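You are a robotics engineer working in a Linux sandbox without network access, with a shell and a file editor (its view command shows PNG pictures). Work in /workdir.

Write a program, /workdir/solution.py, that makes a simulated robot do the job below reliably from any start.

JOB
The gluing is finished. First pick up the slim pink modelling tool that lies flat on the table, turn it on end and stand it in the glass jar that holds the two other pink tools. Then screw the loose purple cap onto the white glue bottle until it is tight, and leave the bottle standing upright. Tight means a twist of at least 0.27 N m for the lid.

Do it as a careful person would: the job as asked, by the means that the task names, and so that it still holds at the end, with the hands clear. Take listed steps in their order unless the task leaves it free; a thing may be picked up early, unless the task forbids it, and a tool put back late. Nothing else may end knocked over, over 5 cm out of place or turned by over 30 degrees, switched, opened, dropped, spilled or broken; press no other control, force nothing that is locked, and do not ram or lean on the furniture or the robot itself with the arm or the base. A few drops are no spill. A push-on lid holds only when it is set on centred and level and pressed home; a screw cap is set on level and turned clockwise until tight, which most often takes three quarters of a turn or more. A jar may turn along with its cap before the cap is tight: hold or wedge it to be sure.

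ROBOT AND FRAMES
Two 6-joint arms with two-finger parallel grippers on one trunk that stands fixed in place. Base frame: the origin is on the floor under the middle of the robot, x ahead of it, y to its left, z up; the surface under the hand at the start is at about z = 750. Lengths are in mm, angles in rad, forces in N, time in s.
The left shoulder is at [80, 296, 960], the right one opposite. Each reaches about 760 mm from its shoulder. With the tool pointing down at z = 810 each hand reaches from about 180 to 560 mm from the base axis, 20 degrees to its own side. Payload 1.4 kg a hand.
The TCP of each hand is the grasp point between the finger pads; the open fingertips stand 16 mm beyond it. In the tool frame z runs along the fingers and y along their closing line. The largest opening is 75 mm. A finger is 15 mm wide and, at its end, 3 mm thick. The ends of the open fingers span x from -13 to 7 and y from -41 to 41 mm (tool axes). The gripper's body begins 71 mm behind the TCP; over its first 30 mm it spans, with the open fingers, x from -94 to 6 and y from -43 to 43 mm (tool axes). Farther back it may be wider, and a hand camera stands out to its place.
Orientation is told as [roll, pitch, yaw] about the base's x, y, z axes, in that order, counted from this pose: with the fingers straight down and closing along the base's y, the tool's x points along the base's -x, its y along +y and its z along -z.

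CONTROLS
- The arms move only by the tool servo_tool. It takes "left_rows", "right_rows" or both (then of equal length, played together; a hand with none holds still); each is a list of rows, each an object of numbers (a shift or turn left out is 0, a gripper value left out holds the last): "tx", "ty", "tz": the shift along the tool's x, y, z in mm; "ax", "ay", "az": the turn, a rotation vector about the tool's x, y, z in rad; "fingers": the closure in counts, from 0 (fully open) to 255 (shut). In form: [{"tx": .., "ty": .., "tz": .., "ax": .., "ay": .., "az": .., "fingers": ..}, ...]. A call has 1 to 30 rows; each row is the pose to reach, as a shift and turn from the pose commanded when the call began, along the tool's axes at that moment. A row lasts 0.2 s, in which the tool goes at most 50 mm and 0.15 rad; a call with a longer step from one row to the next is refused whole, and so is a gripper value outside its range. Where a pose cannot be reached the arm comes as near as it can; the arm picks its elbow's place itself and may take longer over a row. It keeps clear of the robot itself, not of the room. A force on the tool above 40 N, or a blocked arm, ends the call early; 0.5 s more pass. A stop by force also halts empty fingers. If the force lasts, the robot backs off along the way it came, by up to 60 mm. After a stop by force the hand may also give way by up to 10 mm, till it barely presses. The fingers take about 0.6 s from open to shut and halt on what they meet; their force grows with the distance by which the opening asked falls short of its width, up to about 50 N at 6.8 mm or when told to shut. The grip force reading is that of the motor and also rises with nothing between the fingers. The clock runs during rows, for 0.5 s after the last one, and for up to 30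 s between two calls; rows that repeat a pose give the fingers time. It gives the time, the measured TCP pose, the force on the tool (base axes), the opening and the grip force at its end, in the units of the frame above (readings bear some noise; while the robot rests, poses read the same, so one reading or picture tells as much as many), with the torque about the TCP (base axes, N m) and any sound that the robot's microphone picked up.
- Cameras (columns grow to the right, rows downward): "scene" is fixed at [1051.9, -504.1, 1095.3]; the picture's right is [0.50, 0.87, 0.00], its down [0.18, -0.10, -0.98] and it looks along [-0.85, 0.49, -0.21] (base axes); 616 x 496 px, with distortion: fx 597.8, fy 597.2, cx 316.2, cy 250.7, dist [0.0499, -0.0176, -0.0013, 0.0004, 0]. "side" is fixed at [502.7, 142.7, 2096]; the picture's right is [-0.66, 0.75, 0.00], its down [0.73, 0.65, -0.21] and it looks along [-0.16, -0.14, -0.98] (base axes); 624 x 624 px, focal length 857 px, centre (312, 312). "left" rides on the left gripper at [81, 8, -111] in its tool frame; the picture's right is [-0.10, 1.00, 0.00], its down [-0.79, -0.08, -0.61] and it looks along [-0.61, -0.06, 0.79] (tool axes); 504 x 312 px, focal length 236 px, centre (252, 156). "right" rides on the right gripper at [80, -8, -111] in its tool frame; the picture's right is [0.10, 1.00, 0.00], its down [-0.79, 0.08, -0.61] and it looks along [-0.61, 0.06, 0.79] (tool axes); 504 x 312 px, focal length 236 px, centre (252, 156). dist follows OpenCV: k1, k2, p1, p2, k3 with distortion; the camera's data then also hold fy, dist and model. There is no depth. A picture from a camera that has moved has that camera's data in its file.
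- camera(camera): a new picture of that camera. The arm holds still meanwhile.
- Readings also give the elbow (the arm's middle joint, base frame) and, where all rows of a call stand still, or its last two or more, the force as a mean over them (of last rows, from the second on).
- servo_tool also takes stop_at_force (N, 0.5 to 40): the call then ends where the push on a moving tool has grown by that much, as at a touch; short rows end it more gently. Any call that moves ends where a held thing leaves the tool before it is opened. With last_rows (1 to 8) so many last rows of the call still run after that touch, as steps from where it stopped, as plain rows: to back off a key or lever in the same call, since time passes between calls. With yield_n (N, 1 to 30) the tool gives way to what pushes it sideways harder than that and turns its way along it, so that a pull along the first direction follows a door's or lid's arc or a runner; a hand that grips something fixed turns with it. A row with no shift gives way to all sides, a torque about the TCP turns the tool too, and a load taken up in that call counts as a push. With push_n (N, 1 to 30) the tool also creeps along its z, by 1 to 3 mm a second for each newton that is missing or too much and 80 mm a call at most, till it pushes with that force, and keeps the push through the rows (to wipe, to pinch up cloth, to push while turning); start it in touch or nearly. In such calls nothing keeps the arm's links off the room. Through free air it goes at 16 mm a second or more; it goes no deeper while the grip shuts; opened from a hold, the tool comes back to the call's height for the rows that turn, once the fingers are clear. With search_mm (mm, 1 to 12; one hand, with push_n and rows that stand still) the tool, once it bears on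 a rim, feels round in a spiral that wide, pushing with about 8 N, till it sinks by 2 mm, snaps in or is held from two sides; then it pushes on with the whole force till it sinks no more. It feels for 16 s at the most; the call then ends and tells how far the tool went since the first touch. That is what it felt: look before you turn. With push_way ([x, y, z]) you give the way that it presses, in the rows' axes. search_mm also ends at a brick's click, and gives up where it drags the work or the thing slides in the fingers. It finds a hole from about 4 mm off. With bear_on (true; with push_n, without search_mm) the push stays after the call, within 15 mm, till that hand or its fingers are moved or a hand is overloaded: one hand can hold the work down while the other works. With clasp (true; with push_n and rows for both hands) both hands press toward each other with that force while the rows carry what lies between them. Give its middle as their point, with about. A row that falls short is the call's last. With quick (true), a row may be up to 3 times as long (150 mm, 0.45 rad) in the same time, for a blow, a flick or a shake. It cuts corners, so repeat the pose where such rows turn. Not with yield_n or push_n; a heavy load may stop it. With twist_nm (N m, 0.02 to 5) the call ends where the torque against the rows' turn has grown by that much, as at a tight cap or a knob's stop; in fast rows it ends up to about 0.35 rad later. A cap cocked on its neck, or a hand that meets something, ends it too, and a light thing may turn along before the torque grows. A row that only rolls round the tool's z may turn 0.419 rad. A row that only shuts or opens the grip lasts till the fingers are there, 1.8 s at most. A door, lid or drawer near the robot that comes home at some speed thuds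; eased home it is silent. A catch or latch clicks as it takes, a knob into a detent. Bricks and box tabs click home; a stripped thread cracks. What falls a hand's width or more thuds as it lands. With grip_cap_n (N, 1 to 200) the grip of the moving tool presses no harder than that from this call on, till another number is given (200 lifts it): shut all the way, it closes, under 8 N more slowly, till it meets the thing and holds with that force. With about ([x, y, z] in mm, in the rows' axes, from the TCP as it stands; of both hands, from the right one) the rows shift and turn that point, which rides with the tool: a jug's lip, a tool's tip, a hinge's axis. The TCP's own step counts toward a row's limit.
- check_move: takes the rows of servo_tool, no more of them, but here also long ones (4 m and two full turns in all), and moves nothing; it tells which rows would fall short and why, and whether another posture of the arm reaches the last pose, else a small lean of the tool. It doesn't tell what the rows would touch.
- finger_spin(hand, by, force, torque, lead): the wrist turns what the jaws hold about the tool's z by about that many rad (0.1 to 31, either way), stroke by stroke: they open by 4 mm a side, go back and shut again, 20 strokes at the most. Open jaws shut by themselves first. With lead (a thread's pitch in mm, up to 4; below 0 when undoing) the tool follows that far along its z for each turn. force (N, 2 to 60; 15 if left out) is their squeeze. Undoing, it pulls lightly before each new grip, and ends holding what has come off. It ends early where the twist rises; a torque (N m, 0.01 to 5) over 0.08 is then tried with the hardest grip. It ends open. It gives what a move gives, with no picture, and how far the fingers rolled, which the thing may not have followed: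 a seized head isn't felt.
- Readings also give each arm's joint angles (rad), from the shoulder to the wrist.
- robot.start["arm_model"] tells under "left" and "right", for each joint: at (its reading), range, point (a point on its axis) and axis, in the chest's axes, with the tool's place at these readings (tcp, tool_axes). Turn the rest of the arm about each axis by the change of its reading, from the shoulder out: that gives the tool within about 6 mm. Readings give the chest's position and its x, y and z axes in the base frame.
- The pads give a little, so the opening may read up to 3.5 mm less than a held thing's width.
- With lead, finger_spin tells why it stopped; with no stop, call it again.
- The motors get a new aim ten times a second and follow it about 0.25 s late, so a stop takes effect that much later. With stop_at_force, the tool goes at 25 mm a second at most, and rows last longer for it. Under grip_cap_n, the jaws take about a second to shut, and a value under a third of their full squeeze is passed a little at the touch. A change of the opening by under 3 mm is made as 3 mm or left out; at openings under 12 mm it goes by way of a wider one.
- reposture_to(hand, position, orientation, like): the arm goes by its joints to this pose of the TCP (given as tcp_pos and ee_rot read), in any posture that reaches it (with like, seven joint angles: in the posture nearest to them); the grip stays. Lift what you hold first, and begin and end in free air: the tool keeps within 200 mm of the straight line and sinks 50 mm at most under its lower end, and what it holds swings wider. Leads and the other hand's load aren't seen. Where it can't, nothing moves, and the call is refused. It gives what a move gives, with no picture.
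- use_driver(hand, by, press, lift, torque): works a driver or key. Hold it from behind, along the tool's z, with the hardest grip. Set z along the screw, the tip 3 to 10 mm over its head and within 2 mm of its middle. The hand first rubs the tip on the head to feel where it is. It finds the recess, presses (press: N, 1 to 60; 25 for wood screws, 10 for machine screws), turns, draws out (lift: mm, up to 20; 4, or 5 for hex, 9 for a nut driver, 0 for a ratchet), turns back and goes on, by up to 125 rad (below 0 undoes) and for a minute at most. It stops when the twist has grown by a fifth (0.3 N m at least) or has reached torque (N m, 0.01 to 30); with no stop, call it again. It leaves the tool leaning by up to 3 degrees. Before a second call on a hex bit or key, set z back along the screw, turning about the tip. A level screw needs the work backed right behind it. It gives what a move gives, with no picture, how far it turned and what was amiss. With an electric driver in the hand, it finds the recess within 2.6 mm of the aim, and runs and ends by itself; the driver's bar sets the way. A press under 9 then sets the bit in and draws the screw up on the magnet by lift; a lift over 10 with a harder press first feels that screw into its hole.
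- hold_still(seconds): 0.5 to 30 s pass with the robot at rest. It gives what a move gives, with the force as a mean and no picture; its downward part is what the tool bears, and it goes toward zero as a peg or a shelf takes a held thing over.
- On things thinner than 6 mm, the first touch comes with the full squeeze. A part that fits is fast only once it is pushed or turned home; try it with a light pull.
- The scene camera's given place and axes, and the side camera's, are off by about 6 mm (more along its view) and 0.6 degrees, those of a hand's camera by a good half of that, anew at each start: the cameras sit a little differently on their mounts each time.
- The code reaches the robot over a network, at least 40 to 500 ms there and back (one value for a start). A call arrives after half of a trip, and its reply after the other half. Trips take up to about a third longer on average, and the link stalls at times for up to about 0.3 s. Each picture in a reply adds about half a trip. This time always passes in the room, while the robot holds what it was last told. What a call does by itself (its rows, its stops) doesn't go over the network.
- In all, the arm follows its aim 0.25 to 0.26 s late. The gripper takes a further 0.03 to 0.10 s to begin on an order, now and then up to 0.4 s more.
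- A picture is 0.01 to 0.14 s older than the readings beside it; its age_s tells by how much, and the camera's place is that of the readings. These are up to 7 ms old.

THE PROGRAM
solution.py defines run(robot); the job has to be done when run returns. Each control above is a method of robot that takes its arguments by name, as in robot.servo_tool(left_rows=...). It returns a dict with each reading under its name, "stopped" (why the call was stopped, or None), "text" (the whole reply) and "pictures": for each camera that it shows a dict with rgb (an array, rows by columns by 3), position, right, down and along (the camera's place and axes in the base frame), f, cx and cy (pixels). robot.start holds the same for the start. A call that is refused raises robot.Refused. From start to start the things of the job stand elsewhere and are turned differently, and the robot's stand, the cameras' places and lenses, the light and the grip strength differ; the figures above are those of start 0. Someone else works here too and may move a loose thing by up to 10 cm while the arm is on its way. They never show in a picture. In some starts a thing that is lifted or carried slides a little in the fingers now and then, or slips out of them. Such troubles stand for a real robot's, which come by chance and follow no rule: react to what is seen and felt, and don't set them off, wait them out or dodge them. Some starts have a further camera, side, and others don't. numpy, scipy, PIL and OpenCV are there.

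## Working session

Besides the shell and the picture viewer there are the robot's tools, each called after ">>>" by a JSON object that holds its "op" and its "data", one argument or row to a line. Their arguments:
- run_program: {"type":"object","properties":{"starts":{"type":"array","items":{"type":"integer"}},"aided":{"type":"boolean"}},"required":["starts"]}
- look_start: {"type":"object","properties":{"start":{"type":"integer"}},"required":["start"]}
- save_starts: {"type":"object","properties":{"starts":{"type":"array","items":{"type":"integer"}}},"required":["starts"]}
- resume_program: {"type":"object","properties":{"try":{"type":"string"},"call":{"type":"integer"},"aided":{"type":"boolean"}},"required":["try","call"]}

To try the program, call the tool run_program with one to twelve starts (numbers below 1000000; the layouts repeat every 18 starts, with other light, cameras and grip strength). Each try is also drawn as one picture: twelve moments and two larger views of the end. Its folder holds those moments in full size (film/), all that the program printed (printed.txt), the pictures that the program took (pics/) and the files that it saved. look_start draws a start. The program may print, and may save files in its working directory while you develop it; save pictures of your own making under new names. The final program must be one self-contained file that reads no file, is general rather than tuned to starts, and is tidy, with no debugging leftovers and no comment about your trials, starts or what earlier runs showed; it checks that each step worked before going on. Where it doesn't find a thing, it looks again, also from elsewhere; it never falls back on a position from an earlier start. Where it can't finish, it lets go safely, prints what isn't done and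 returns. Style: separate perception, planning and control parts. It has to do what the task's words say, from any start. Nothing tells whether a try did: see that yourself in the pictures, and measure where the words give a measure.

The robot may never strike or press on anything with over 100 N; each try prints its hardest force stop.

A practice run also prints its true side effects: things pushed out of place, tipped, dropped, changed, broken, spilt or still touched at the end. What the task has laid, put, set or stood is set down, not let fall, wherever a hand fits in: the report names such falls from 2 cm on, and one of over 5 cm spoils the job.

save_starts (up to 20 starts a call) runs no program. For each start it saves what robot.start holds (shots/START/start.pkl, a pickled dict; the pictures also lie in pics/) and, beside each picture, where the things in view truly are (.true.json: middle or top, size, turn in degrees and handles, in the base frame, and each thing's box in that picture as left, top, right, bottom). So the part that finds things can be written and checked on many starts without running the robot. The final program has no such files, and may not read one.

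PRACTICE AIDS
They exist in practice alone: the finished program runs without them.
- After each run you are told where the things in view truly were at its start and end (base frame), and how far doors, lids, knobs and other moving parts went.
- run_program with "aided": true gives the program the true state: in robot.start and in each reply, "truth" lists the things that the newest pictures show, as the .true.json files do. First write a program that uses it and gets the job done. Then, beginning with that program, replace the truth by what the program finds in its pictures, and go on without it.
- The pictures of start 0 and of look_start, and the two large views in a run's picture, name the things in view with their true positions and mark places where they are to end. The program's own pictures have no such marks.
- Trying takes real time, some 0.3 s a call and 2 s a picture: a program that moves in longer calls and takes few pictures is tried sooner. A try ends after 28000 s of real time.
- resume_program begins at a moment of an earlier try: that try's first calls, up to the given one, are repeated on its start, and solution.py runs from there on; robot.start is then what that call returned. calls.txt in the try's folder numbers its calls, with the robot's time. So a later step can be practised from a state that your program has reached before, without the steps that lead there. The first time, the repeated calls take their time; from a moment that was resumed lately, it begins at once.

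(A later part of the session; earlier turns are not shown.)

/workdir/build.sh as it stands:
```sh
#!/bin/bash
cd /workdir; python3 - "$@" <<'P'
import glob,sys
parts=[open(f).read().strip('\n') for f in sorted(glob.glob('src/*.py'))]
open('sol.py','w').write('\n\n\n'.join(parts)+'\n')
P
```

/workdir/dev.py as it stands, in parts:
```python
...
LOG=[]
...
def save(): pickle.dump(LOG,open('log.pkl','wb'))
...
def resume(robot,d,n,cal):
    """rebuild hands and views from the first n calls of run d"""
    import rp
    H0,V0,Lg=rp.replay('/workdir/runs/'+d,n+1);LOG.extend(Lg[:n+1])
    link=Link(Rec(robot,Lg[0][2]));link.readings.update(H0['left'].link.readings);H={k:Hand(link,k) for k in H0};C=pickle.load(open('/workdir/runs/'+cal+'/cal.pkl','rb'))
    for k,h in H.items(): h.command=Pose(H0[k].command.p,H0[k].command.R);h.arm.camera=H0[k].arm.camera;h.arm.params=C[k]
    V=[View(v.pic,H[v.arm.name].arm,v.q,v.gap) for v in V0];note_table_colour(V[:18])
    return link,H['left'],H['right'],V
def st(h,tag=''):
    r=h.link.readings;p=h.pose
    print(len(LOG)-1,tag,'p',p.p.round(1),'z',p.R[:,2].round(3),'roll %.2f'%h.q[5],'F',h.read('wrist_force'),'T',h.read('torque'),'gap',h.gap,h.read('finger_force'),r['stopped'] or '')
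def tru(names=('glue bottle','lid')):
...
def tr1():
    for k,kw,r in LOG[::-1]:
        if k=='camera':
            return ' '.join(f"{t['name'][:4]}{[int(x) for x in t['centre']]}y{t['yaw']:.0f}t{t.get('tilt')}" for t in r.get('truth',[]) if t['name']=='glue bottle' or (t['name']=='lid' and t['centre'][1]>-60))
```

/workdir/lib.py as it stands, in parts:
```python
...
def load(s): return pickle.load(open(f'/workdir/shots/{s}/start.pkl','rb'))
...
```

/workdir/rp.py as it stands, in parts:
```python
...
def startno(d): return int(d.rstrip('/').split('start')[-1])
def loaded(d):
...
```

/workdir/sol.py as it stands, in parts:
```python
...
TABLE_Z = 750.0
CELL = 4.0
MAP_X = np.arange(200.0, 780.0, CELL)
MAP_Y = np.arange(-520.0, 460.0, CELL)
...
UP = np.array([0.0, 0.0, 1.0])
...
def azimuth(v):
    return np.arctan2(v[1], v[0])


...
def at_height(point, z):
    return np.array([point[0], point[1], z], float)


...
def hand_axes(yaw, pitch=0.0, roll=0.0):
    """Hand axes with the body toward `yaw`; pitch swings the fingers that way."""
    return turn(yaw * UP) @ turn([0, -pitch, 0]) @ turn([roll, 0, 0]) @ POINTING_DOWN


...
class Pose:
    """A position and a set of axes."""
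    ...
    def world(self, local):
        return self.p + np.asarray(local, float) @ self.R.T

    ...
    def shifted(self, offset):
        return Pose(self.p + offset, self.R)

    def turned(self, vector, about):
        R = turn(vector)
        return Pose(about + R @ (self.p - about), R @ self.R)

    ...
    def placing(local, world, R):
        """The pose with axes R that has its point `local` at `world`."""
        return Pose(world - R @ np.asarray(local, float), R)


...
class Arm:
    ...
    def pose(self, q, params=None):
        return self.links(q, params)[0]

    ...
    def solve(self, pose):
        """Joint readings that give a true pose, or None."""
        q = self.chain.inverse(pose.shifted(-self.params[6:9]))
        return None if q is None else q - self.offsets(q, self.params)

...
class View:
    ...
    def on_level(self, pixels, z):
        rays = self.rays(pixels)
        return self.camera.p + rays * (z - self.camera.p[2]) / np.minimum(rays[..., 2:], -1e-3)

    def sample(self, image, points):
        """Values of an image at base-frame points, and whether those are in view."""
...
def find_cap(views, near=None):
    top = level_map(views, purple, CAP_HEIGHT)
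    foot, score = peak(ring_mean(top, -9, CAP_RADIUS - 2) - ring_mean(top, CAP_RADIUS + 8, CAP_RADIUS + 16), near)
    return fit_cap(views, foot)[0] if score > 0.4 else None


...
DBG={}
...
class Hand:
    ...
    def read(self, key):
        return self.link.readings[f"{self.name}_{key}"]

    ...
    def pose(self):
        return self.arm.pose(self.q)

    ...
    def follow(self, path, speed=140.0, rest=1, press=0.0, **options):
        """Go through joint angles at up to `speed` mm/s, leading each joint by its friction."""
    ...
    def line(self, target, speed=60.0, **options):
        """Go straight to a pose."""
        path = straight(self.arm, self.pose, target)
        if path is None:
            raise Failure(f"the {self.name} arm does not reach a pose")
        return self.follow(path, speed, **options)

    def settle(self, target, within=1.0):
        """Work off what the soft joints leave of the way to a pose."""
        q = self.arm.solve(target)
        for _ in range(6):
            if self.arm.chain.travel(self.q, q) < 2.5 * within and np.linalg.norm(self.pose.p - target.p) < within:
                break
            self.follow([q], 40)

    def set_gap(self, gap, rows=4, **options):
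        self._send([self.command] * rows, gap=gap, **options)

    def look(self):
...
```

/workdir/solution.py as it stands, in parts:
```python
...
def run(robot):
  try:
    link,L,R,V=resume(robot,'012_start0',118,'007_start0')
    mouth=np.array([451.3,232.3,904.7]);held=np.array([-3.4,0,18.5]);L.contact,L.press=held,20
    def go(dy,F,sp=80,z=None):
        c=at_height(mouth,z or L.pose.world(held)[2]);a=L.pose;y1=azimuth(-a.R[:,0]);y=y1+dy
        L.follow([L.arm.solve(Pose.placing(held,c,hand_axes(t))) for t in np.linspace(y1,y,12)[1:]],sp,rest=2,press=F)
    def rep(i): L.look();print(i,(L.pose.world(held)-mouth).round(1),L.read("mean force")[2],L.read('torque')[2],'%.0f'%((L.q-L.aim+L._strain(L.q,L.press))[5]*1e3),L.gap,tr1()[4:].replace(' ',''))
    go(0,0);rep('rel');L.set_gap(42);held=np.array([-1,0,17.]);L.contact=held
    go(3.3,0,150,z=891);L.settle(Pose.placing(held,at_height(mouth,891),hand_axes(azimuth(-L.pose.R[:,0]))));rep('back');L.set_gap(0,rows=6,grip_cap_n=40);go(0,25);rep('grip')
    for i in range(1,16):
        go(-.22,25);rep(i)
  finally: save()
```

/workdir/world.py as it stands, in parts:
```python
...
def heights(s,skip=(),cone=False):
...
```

```bash
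cd /workdir && cat > e6.py <<'E'
rad=np.radians
def run(robot):
  try:
    link,L,R,V=resume(robot,'013_start0',143,'007_start0')
    g=np.array([-9.5,-3.7,1.5]);mouth=np.array([451.3,232.3,904.7]);held=np.array([-1,0,17.]);L.contact,L.press=held,25
    def rep(i,h=L): L.look();print(len(LOG)-1,i,h.pose.p.round(1),h.read("mean force"),h.read('torque')[2],h.gap,link.readings['stopped'] or '',tr1()[4:].replace(' ',''))
    L.follow([L.q],press=0,rest=2);rep('rel');c=L.pose.world([-1,0,8]);c[2]=899.5;L.set_gap(42)
    T=lambda c,y=90:Pose.placing([-1,0,9],c,hand_axes(rad(y),rad(-40)))
    L.line(L.pose.shifted(30*UP));L.follow([L.arm.solve(T(c+30*UP))]);L.line(T(c));L.settle(T(c));rep('at');L.set_gap(0,rows=6,grip_cap_n=60);rep('grip')
    spot=np.array([472,232,0])+g;spot[2]=c[2]
    L.line(T(c+7*UP),30);rep('lift');L.line(T(spot+7*UP),40);L.line(T(spot),20);L.settle(T(spot));rep('set')
    P=Pose.placing([-2,0,6],at_height(spot,825),hand_axes(rad(90),rad(75)));W=[P.shifted(UP*dz-back*P.R[:,2]) for dz,back in((200,80),(90,60),(35,45),(8,25),(0,0))]
    R.follow([R.arm.solve(W[0])],gap=66);R.look()
    for w in W[1:]:
        ok=R.line(w);R.look();print(ok,(R.pose.p-w.p).round(1),link.readings['text'][:150] if not ok else '')
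    R.settle(P);rep('R',R)
  finally: save()
E
cat sol.py dev.py e6.py > solution.py
```

```text
(no output)
```

>>> {"op": "resume_program", "data": {
  "try": "013_start0",
  "call": 143,
  "aided": true
}}

```text
start 0: the program ran to its end; ended at 245 s after 26 calls; force stops 0; side effects: glue/cap is still touched; picture: runs/014_start0/film.png
truly, at the start (base frame, mm): spoon modelling tool middle [501.0, -53.0, 754.0], turned 78.0 degrees; tool jar top [540.0, 61.0, 756.0], turned 111.0 degrees; glue bottle middle [460.0, 236.0, 826.0], turned 96.0 degrees; paint brush middle [341.0, 194.0, 837.0], turned 90.0 degrees; paint brush middle [334.0, 150.0, 838.0], turned 91.0 degrees; paint brush middle [376.0, 165.0, 837.0], turned 90.0 degrees; brush cup middle [350.0, 170.0, 795.0], turned 90.0 degrees; banding wheel plate middle [385.0, 335.0, 800.0], turned to -0.0 degrees (shut 0.0, open 360.0); banding wheel middle [385.0, 335.0, 770.0], turned 90.0 degrees; clear plastic bag middle [402.0, -232.0, 770.0]; white clay ball middle [397.0, -256.0, 772.0]; lid middle [420.0, 110.0, 759.0], turned 90.0 degrees; lid middle [545.0, -210.0, 969.0], turned 130.0 degrees; blue paint pot lid middle [522.0, 312.0, 779.0], turned 90.0 degrees; yellow paint pot lid middle [535.0, 200.0, 779.0], turned 90.0 degrees; blue paint pot middle [522.0, 312.0, 765.0], turned 90.0 degrees
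truly, at the end (base frame, mm): spoon modelling tool middle [501.0, -53.0, 754.0], turned 78.0 degrees; tool jar top [540.0, 61.0, 756.0], turned 111.0 degrees; glue bottle middle [473.0, 234.0, 827.0], turned 88.0 degrees; lid middle [472.0, 234.0, 898.0], turned -7.0 degrees; yellow paint pot lid middle [535.0, 200.0, 779.0], turned 90.0 degrees; yellow paint pot middle [535.0, 200.0, 765.0], turned 90.0 degrees; paint brush middle [376.0, 165.0, 837.0], turned 90.0 degrees; red paint pot lid middle [562.0, 258.0, 779.0], turned 90.0 degrees; blue paint pot lid middle [522.0, 312.0, 779.0], turned 90.0 degrees; red paint pot middle [562.0, 258.0, 765.0], turned 90.0 degrees; blue paint pot middle [522.0, 312.0, 765.0], turned 90.0 degrees; paint brush middle [341.0, 194.0, 837.0], turned 90.0 degrees; brush cup middle [350.0, 170.0, 795.0], turned 90.0 degrees; banding wheel plate middle [385.0, 335.0, 800.0], turned to -0.0 degrees (shut 0.0, open 360.0); paint brush middle [334.0, 150.0, 838.0], turned 91.0 degrees; banding wheel middle [385.0, 335.0, 770.0], turned 90.0 degrees
truly, parts that move: banding wheel plate turns from 0 (shut) to 360 (open) degrees: -0 at the start, -0 to -0 on the way, -0 at the end
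145 rel [451.2 230.8 907.1] [3.86, -0.35, 3.3] 0.1 28.7  [461,236,826]y87t0lid[461,236,898]y-7t0
151 at [452.3 236.5 907.2] [2.84, 0.05, 2.18] -0.03 41.5  [461,236,826]y87t0lid[461,236,898]y-7t0
153 grip [452.1 236.4 907.1] [-3.23, -1.6, 1.03] 0.01 28.4  [461,236,827]y87t0lid[461,236,898]y-7t0
155 lift [452.1 237.  908.2] [-3.23, -1.6, 1.03] 0.05 28.4  [461,239,827]y87t1lid[461,238,898]y-7t1
158 set [462.8 233.1 906.9] [-3.23, -1.6, 1.03] -0.11 28.4  [472,235,827]y88t0lid[472,235,898]y-7t0
True [0.7 0.5 2.6] 
True [-1.5 -2.7 -3.9] 
True [2.3 2.4 4.5] 
True [ 0.1 -0.2  0.9] 
169 R [462.6 221.8 825.5] [0.41, -0.18, -0.06] 0.06 64.7  [473,234,827]y88t0lid[472,234,898]y-7t0
```

```bash
cd /workdir && python3 - <<'E'
import pickle,cv2,numpy as np
L=pickle.load(open('runs/014_start0/log.pkl','rb'))
ims=[list(r['pictures'].values())[0]['rgb'] for k,kw,r in L if k=='camera'][-9:]
cv2.imwrite('v/a.png',np.vstack([np.hstack(ims[i:i+3]) for i in range(0,9,3)])[...,::-1])
E
ls runs/014_start0/film
```

```text
00_165s.png
01_178s.png
02_178s.png
03_190s.png
04_200s.png
05_200s.png
06_211s.png
07_211s.png
08_223s.png
09_237s.png
10_237s.png
11_245s.png
```

View /workdir/v/a.png

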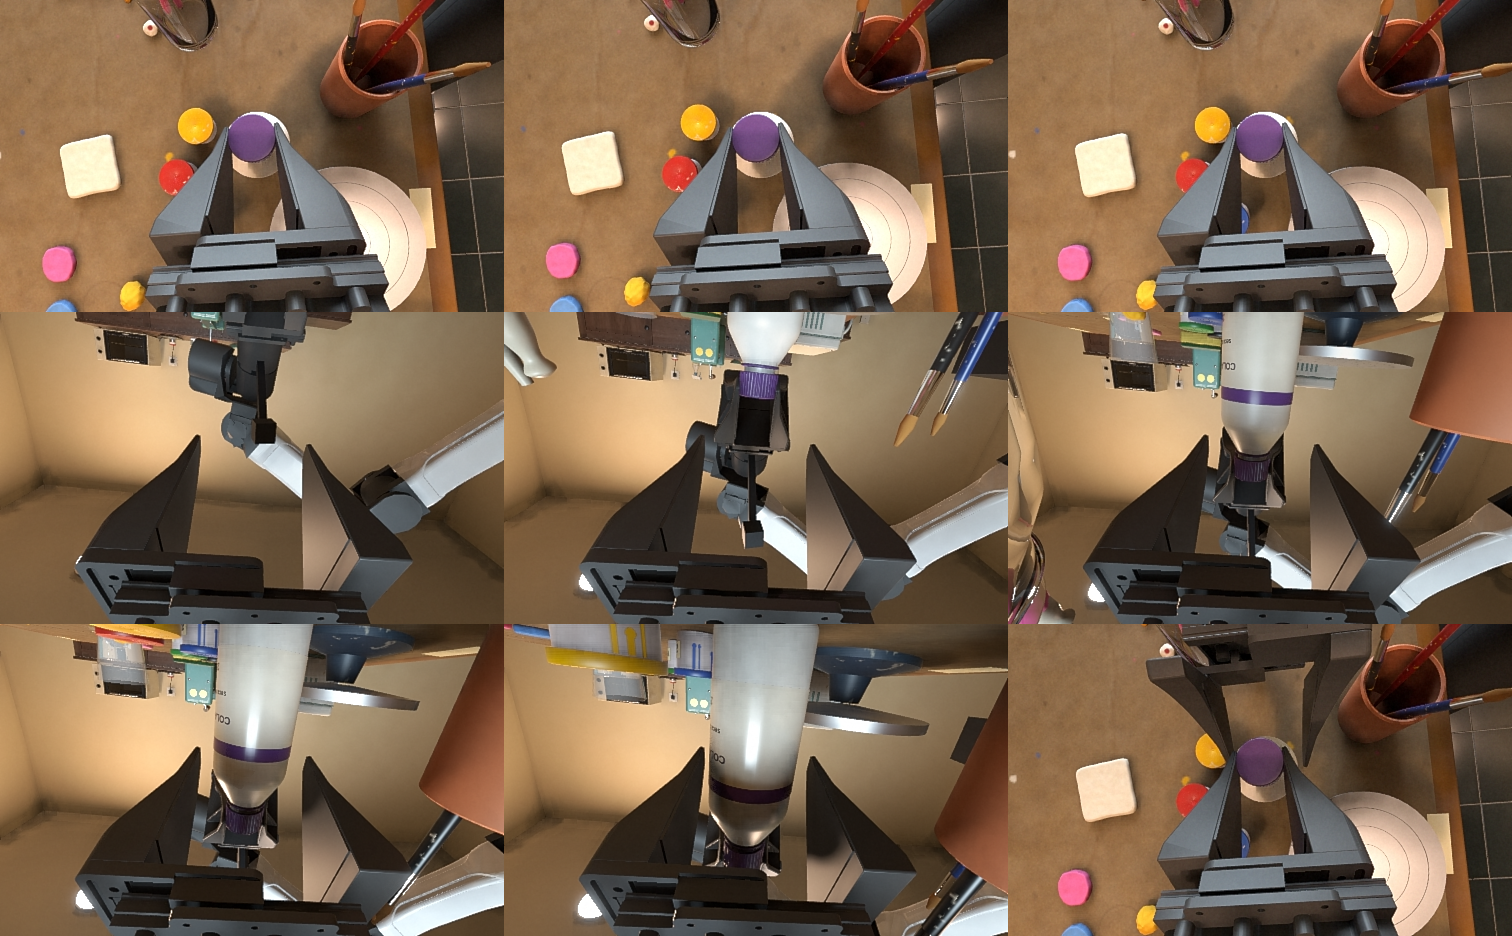

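```bash
cd /workdir && cat > e6.py <<'E'
rad=np.radians
def run(robot):
  try:
    link,L,R,V=resume(robot,'014_start0',169,'007_start0')
    def rep(i):
        L.look();r=link.readings;print(i,'%.0f'%np.degrees(azimuth(-L.pose.R[:,0])),np.round(L.read("mean force")).astype(int),L.read('torque')[2],R.read('torque')[2],L.gap,r['stopped'] or '',[l for l in r['text'].split('\n') if 'sound' in l or 'crack' in l],tr1()[4:].replace(' ','').replace('lid',''))
    P=R.pose.shifted([4,3,0]);R.line(P);R.settle(P);R.set_gap(0,rows=6,grip_cap_n=40);print(R.gap,R.read('finger_force'),L.read('finger_force'));rep(0)
    c=L.pose.world([-1,0,9]);P=L.pose
    for i in range(1,16):
        L.line(P.turned(-UP*.07*i,c),40,rest=3);rep(i)
  finally: save()
E
cat sol.py dev.py e6.py > solution.py
```

```text
(no output)
```

>>> {"op": "resume_program", "data": {
  "try": "014_start0",
  "call": 170,
  "aided": true
}}

```text
refused: call: 1 to 169 in that try
```

>>> {"op": "resume_program", "data": {
  "try": "014_start0",
  "call": 169,
  "aided": true
}}

```text
start 0: the program crashed; ended at 263 s after 14 calls; force stops 0; side effects: glue is still touched; glue/cap is still touched; picture: runs/015_start0/film.png
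truly, at the start (base frame, mm): spoon modelling tool middle [501.0, -53.0, 754.0], turned 78.0 degrees; tool jar top [540.0, 61.0, 756.0], turned 111.0 degrees; glue bottle middle [460.0, 236.0, 826.0], turned 96.0 degrees; paint brush middle [341.0, 194.0, 837.0], turned 90.0 degrees; paint brush middle [334.0, 150.0, 838.0], turned 91.0 degrees; paint brush middle [376.0, 165.0, 837.0], turned 90.0 degrees; brush cup middle [350.0, 170.0, 795.0], turned 90.0 degrees; banding wheel plate middle [385.0, 335.0, 800.0], turned to -0.0 degrees (shut 0.0, open 360.0); banding wheel middle [385.0, 335.0, 770.0], turned 90.0 degrees; clear plastic bag middle [402.0, -232.0, 770.0]; white clay ball middle [397.0, -256.0, 772.0]; lid middle [420.0, 110.0, 759.0], turned 90.0 degrees; lid middle [545.0, -210.0, 969.0], turned 130.0 degrees; blue paint pot lid middle [522.0, 312.0, 779.0], turned 90.0 degrees; yellow paint pot lid middle [535.0, 200.0, 779.0], turned 90.0 degrees; blue paint pot middle [522.0, 312.0, 765.0], turned 90.0 degrees
truly, at the end (base frame, mm): spoon modelling tool middle [501.0, -53.0, 754.0], turned 78.0 degrees; tool jar top [540.0, 61.0, 756.0], turned 111.0 degrees; glue bottle middle [474.0, 235.0, 827.0], turned 86.0 degrees; lid middle [474.0, 235.0, 898.0], turned -26.0 degrees; yellow paint pot lid middle [535.0, 200.0, 779.0], turned 90.0 degrees; yellow paint pot middle [535.0, 200.0, 765.0], turned 90.0 degrees; red paint pot lid middle [562.0, 258.0, 779.0], turned 90.0 degrees; paint brush middle [376.0, 165.0, 837.0], turned 90.0 degrees; blue paint pot lid middle [522.0, 312.0, 779.0], turned 90.0 degrees; red paint pot middle [562.0, 258.0, 765.0], turned 90.0 degrees; blue paint pot middle [522.0, 312.0, 765.0], turned 90.0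 degrees; paint brush middle [341.0, 194.0, 837.0], turned 90.0 degrees; brush cup middle [350.0, 170.0, 795.0], turned 90.0 degrees; banding wheel plate middle [385.0, 335.0, 800.0], turned to -0.0 degrees (shut 0.0, open 360.0); paint brush middle [334.0, 150.0, 838.0], turned 91.0 degrees; banding wheel middle [385.0, 335.0, 770.0], turned 90.0 degrees
truly, parts that move: banding wheel plate turns from 0 (shut) to 360 (open) degrees: -0 at the start, -0 to -0 on the way, -0 at the end
53.4 39.0 49.7
0 90 [-1  0  1] -0.07 0.07 28.4  [] [473,234,827]y88t0[473,234,898]y-7t0
1 87 [-5 -1 -1] 0.3 -0.13 28.4  [] [473,234,827]y87t0[474,235,898]y-10t0
2 83 [-6 -2 -1] 0.35 -0.18 28.4  [] [473,234,827]y87t0[474,235,898]y-14t0
3 79 [-6 -1 -1] 0.47 -0.26 28.4  [] [474,234,827]y87t0[474,234,898]y-18t0
4 75 [-7 -2 -1] 0.53 -0.34 28.4  [] [474,234,827]y86t0[474,234,898]y-22t0
5 71 [0 0 0] 0.52 -0.4 28.4  [] [474,235,827]y86t0[474,235,898]y-26t0
Traceback (most recent call last):
  File "solution.py", line 877, in run
    L.line(P.turned(-UP*.07*i,c),40,rest=3);rep(i)
    ~~~~~~^^^^^^^^^^^^^^^^^^^^^^^^^^^^^^^^^
  File "solution.py", line 796, in line
    raise Failure(f"the {self.name} arm does not reach a pose")
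<run_path>.Failure: the left arm does not reach a pose
```

```bash
cd /workdir && cat > e6.py <<'E'
rad=np.radians
def run(robot):
  try:
    link,L,R,V=resume(robot,'015_start0',183,'007_start0')
    def rep(i):
        L.look();r=link.readings;print(i,'%.0f'%np.degrees(azimuth(-L.pose.R[:,0])),L.read('torque')[2],R.read('torque')[2],r['stopped'] or '',[l for l in r['text'].split('\n') if not l.startswith(('left','right','time','chest'))],tr1()[17:].replace(' ','').replace('lid',''))
    c=L.pose.world([-1,0,9]);T=lambda y:Pose.placing([-1,0,9],c,hand_axes(rad(y),rad(-35)))
    for k in range(3):
        L.line(L.pose.turned(UP*.04,c),rest=2);rep('ease');L.set_gap(38);L.line(T(103));L.settle(T(103));L.set_gap(0,rows=6);rep('grip')
        for y in range(97,72,-6): L.line(T(y),40,rest=3);rep(y)
  finally: save()
E
cat sol.py dev.py e6.py > solution.py
```

```text
(no output)
```

>>> {"op": "resume_program", "data": {
  "try": "015_start0",
  "call": 183,
  "aided": true
}}

```text
start 0: the program ran to its end; ended at 338 s after 54 calls; force stops 0; side effects: glue is still touched; glue/cap is still touched; picture: runs/016_start0/film.png
truly, at the start (base frame, mm): spoon modelling tool middle [501.0, -53.0, 754.0], turned 78.0 degrees; tool jar top [540.0, 61.0, 756.0], turned 111.0 degrees; glue bottle middle [460.0, 236.0, 826.0], turned 96.0 degrees; paint brush middle [341.0, 194.0, 837.0], turned 90.0 degrees; paint brush middle [334.0, 150.0, 838.0], turned 91.0 degrees; paint brush middle [376.0, 165.0, 837.0], turned 90.0 degrees; brush cup middle [350.0, 170.0, 795.0], turned 90.0 degrees; banding wheel plate middle [385.0, 335.0, 800.0], turned to -0.0 degrees (shut 0.0, open 360.0); banding wheel middle [385.0, 335.0, 770.0],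 turned 90.0 degrees; clear plastic bag middle [402.0, -232.0, 770.0]; white clay ball middle [397.0, -256.0, 772.0]; lid middle [420.0, 110.0, 759.0], turned 90.0 degrees; lid middle [545.0, -210.0, 969.0], turned 130.0 degrees; blue paint pot lid middle [522.0, 312.0, 779.0], turned 90.0 degrees; yellow paint pot lid middle [535.0, 200.0, 779.0], turned 90.0 degrees; blue paint pot middle [522.0, 312.0, 765.0], turned 90.0 degrees
truly, at the end (base frame, mm): spoon modelling tool middle [501.0, -53.0, 754.0], turned 78.0 degrees; tool jar top [540.0, 61.0, 756.0], turned 111.0 degrees; glue bottle middle [483.0, 252.0, 828.0], turned 8.0 degrees; lid middle [477.0, 255.0, 899.0], turned -107.0 degrees; yellow paint pot lid middle [535.0, 200.0, 779.0], turned 90.0 degrees; yellow paint pot middle [535.0, 200.0, 765.0], turned 90.0 degrees; red paint pot lid middle [562.0, 258.0, 779.0], turned 90.0 degrees; red paint pot middle [562.0, 258.0, 765.0], turned 90.0 degrees; paint brush middle [376.0, 165.0, 837.0], turned 90.0 degrees; blue paint pot lid middle [522.0, 312.0, 779.0], turned 90.0 degrees; blue paint pot middle [522.0, 312.0, 765.0], turned 90.0 degrees; brush cup middle [350.0, 170.0, 795.0], turned 90.0 degrees; paint brush middle [341.0, 194.0, 837.0], turned 90.0 degrees; cone modelling tool middle [547.0, 73.0, 826.0], turned 129.0 degrees; ball modelling tool middle [537.0, 66.0, 825.0], turned 116.0 degrees; glass tool jar middle [540.0, 61.0, 809.0], turned 111.0 degrees
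truly, parts that move: banding wheel plate turns from 0 (shut) to 360 (open) degrees: -0 at the start, -0 to -0 on the way, -0 at the end
ease 72 0.21 -0.21  [] 7]y87t0[473,235,898]y-25t1
grip 103 0.13 0.01  [] 7]y87t0[473,235,898]y-25t0
97 100 0.49 -0.32  [] 7]y86t0[475,235,898]y-29t1
91 92 0.37 -0.33  [] 7]y79t1[475,236,898]y-36t1
85 87 0.71 -0.51  [] 7]y74t1[476,238,898]y-41t1
79 82 0.89 -0.71  [] 7]y72t0[479,237,898]y-43t0
73 75 1.0 -0.89  [] 7]y67t1[479,235,898]y-48t1
ease 76 0.53 -0.58  [] 7]y68t1[478,235,898]y-47t1
grip 103 -0.02 -0.11  [] 7]y69t2[474,234,898]y-46t2
97 102 0.95 -0.74  [] 7]y67t0[479,235,898]y-48t0
91 93 0.78 -0.72  [] 7]y60t1[479,239,898]y-56t1
85 84 0.53 -0.47  [] 7]y52t3[476,240,898]y-64t3
79 80 0.72 -0.54  [] 7]y47t2[479,240,898]y-68t2
73 70 -0.04 -0.04 stopped in row 8 (right hand): the held thing left the tool; the commanded pose is now the measured one ['stopped in row 8 (right hand): the held thing left the tool; the commanded pose is now the measured one'] 8]y36t6[475,246,899]y-78t6
ease 72 -0.06 -0.04  [] 8]y39t7[474,246,899]y-76t7
grip 103 0.01 -0.06  [] 8]y38t7[468,254,899]y-77t7
97 98 0.04 -0.02  [] 8]y32t7[469,254,899]y-83t7
91 91 0.03 -0.02  [] 8]y26t6[471,255,899]y-89t6
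85 86 0.07 -0.06  [] 8]y20t6[472,255,899]y-95t6
79 80 0.07 -0.02  [] 8]y14t6[473,254,899]y-101t6
73 74 0.07 -0.02  [] 8]y8t6[477,255,899]y-107t6
```

```bash
cd /workdir
cat > src/23_heights.py <<'E'
def bare_table(view):
    """Where a view shows nothing but the table's plain top."""
    red, blue, light = cv2.split(cv2.GaussianBlur(view.tint, (0, 0), 0.8))
    rough = cv2.morphologyEx(light, cv2.MORPH_GRADIENT, np.ones((3, 3), np.uint8))
    plain = (red > -0.13) & (red < 0.09) & (blue > -0.14) & (blue < 0.2) & (light > -0.6) & (light < 0.35) & (rough < 0.14)
    return cv2.erode(plain.astype(np.uint8), np.ones((3, 3), np.uint8))


def carve(views, xs=MAP_X, ys=MAP_Y):
    """Heights of what stands on the table: all space is solid through which the views do not see the top."""
    levels = TABLE_Z + CELL * np.arange(2, 62)
    seen_by = np.zeros((len(levels), len(xs), len(ys)), np.float32)
    clear = np.zeros_like(seen_by)
    grid = np.stack(np.broadcast_arrays(xs[:, None], ys, 0.0), -1)
    for view in views:
        pixels = np.stack(np.meshgrid(*map(np.arange, view.rgb.shape[1::-1])), -1)
        hits = view.on_level(pixels, TABLE_Z)
        on_table = (abs(hits[..., 0] - 580) < 320) & (abs(hits[..., 1]) < 650)
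        image = np.dstack([bare_table(view), on_table]).astype(np.float32)
        for k, z in enumerate(levels):
            values, seen = view.sample(image, grid + z * UP)
            clear[k] += seen * values[..., 0] * values[..., 1]
            seen_by[k] += seen * values[..., 1]
    DBG['c'] = clear, seen_by
    solid = (seen_by > 2.5) & (clear < 0.12 * seen_by)
    return np.where(solid.any(0), levels[len(levels) - 1 - solid[::-1].argmax(0)], TABLE_Z)
E
./build.sh; cat > c11.py <<'E'
from rp import *
import glob,world
def col(Hh): 
    I=cv2.applyColorMap(((Hh-750)/240*255).clip(0,255).astype(np.uint8),cv2.COLORMAP_TURBO);return cv2.resize(I[5:125,35:235],None,fx=4,fy=4,interpolation=cv2.INTER_NEAREST)
ims=[]
for d in sys.argv[1:]:
    H,V,Lg,tr=loaded(d);t=time.time();Hh=carve(V[:18]);print(time.time()-t);g=find_cap(V[:18])-tr['lid']
    T=ndimage.shift(world.heights(startno(d)),g[:2]/CELL,order=0,cval=750)
    ims.append(np.hstack([col(Hh),col(T)]))
cv2.imwrite('v/a.png',np.vstack(ims))
cv2.imwrite('v/b.png',np.vstack([np.hstack([np.where(bare_table(v)[...,None]>0,v.rgb//2+np.uint8([0,90,0]),v.rgb) for v in V[i:i+3]]) for i in(0,6,9,12)])[...,::-1])
E
python3 c11.py runs/006_start0 runs/006_start15
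```

```text
1.5245907306671143
1.4983489513397217
```

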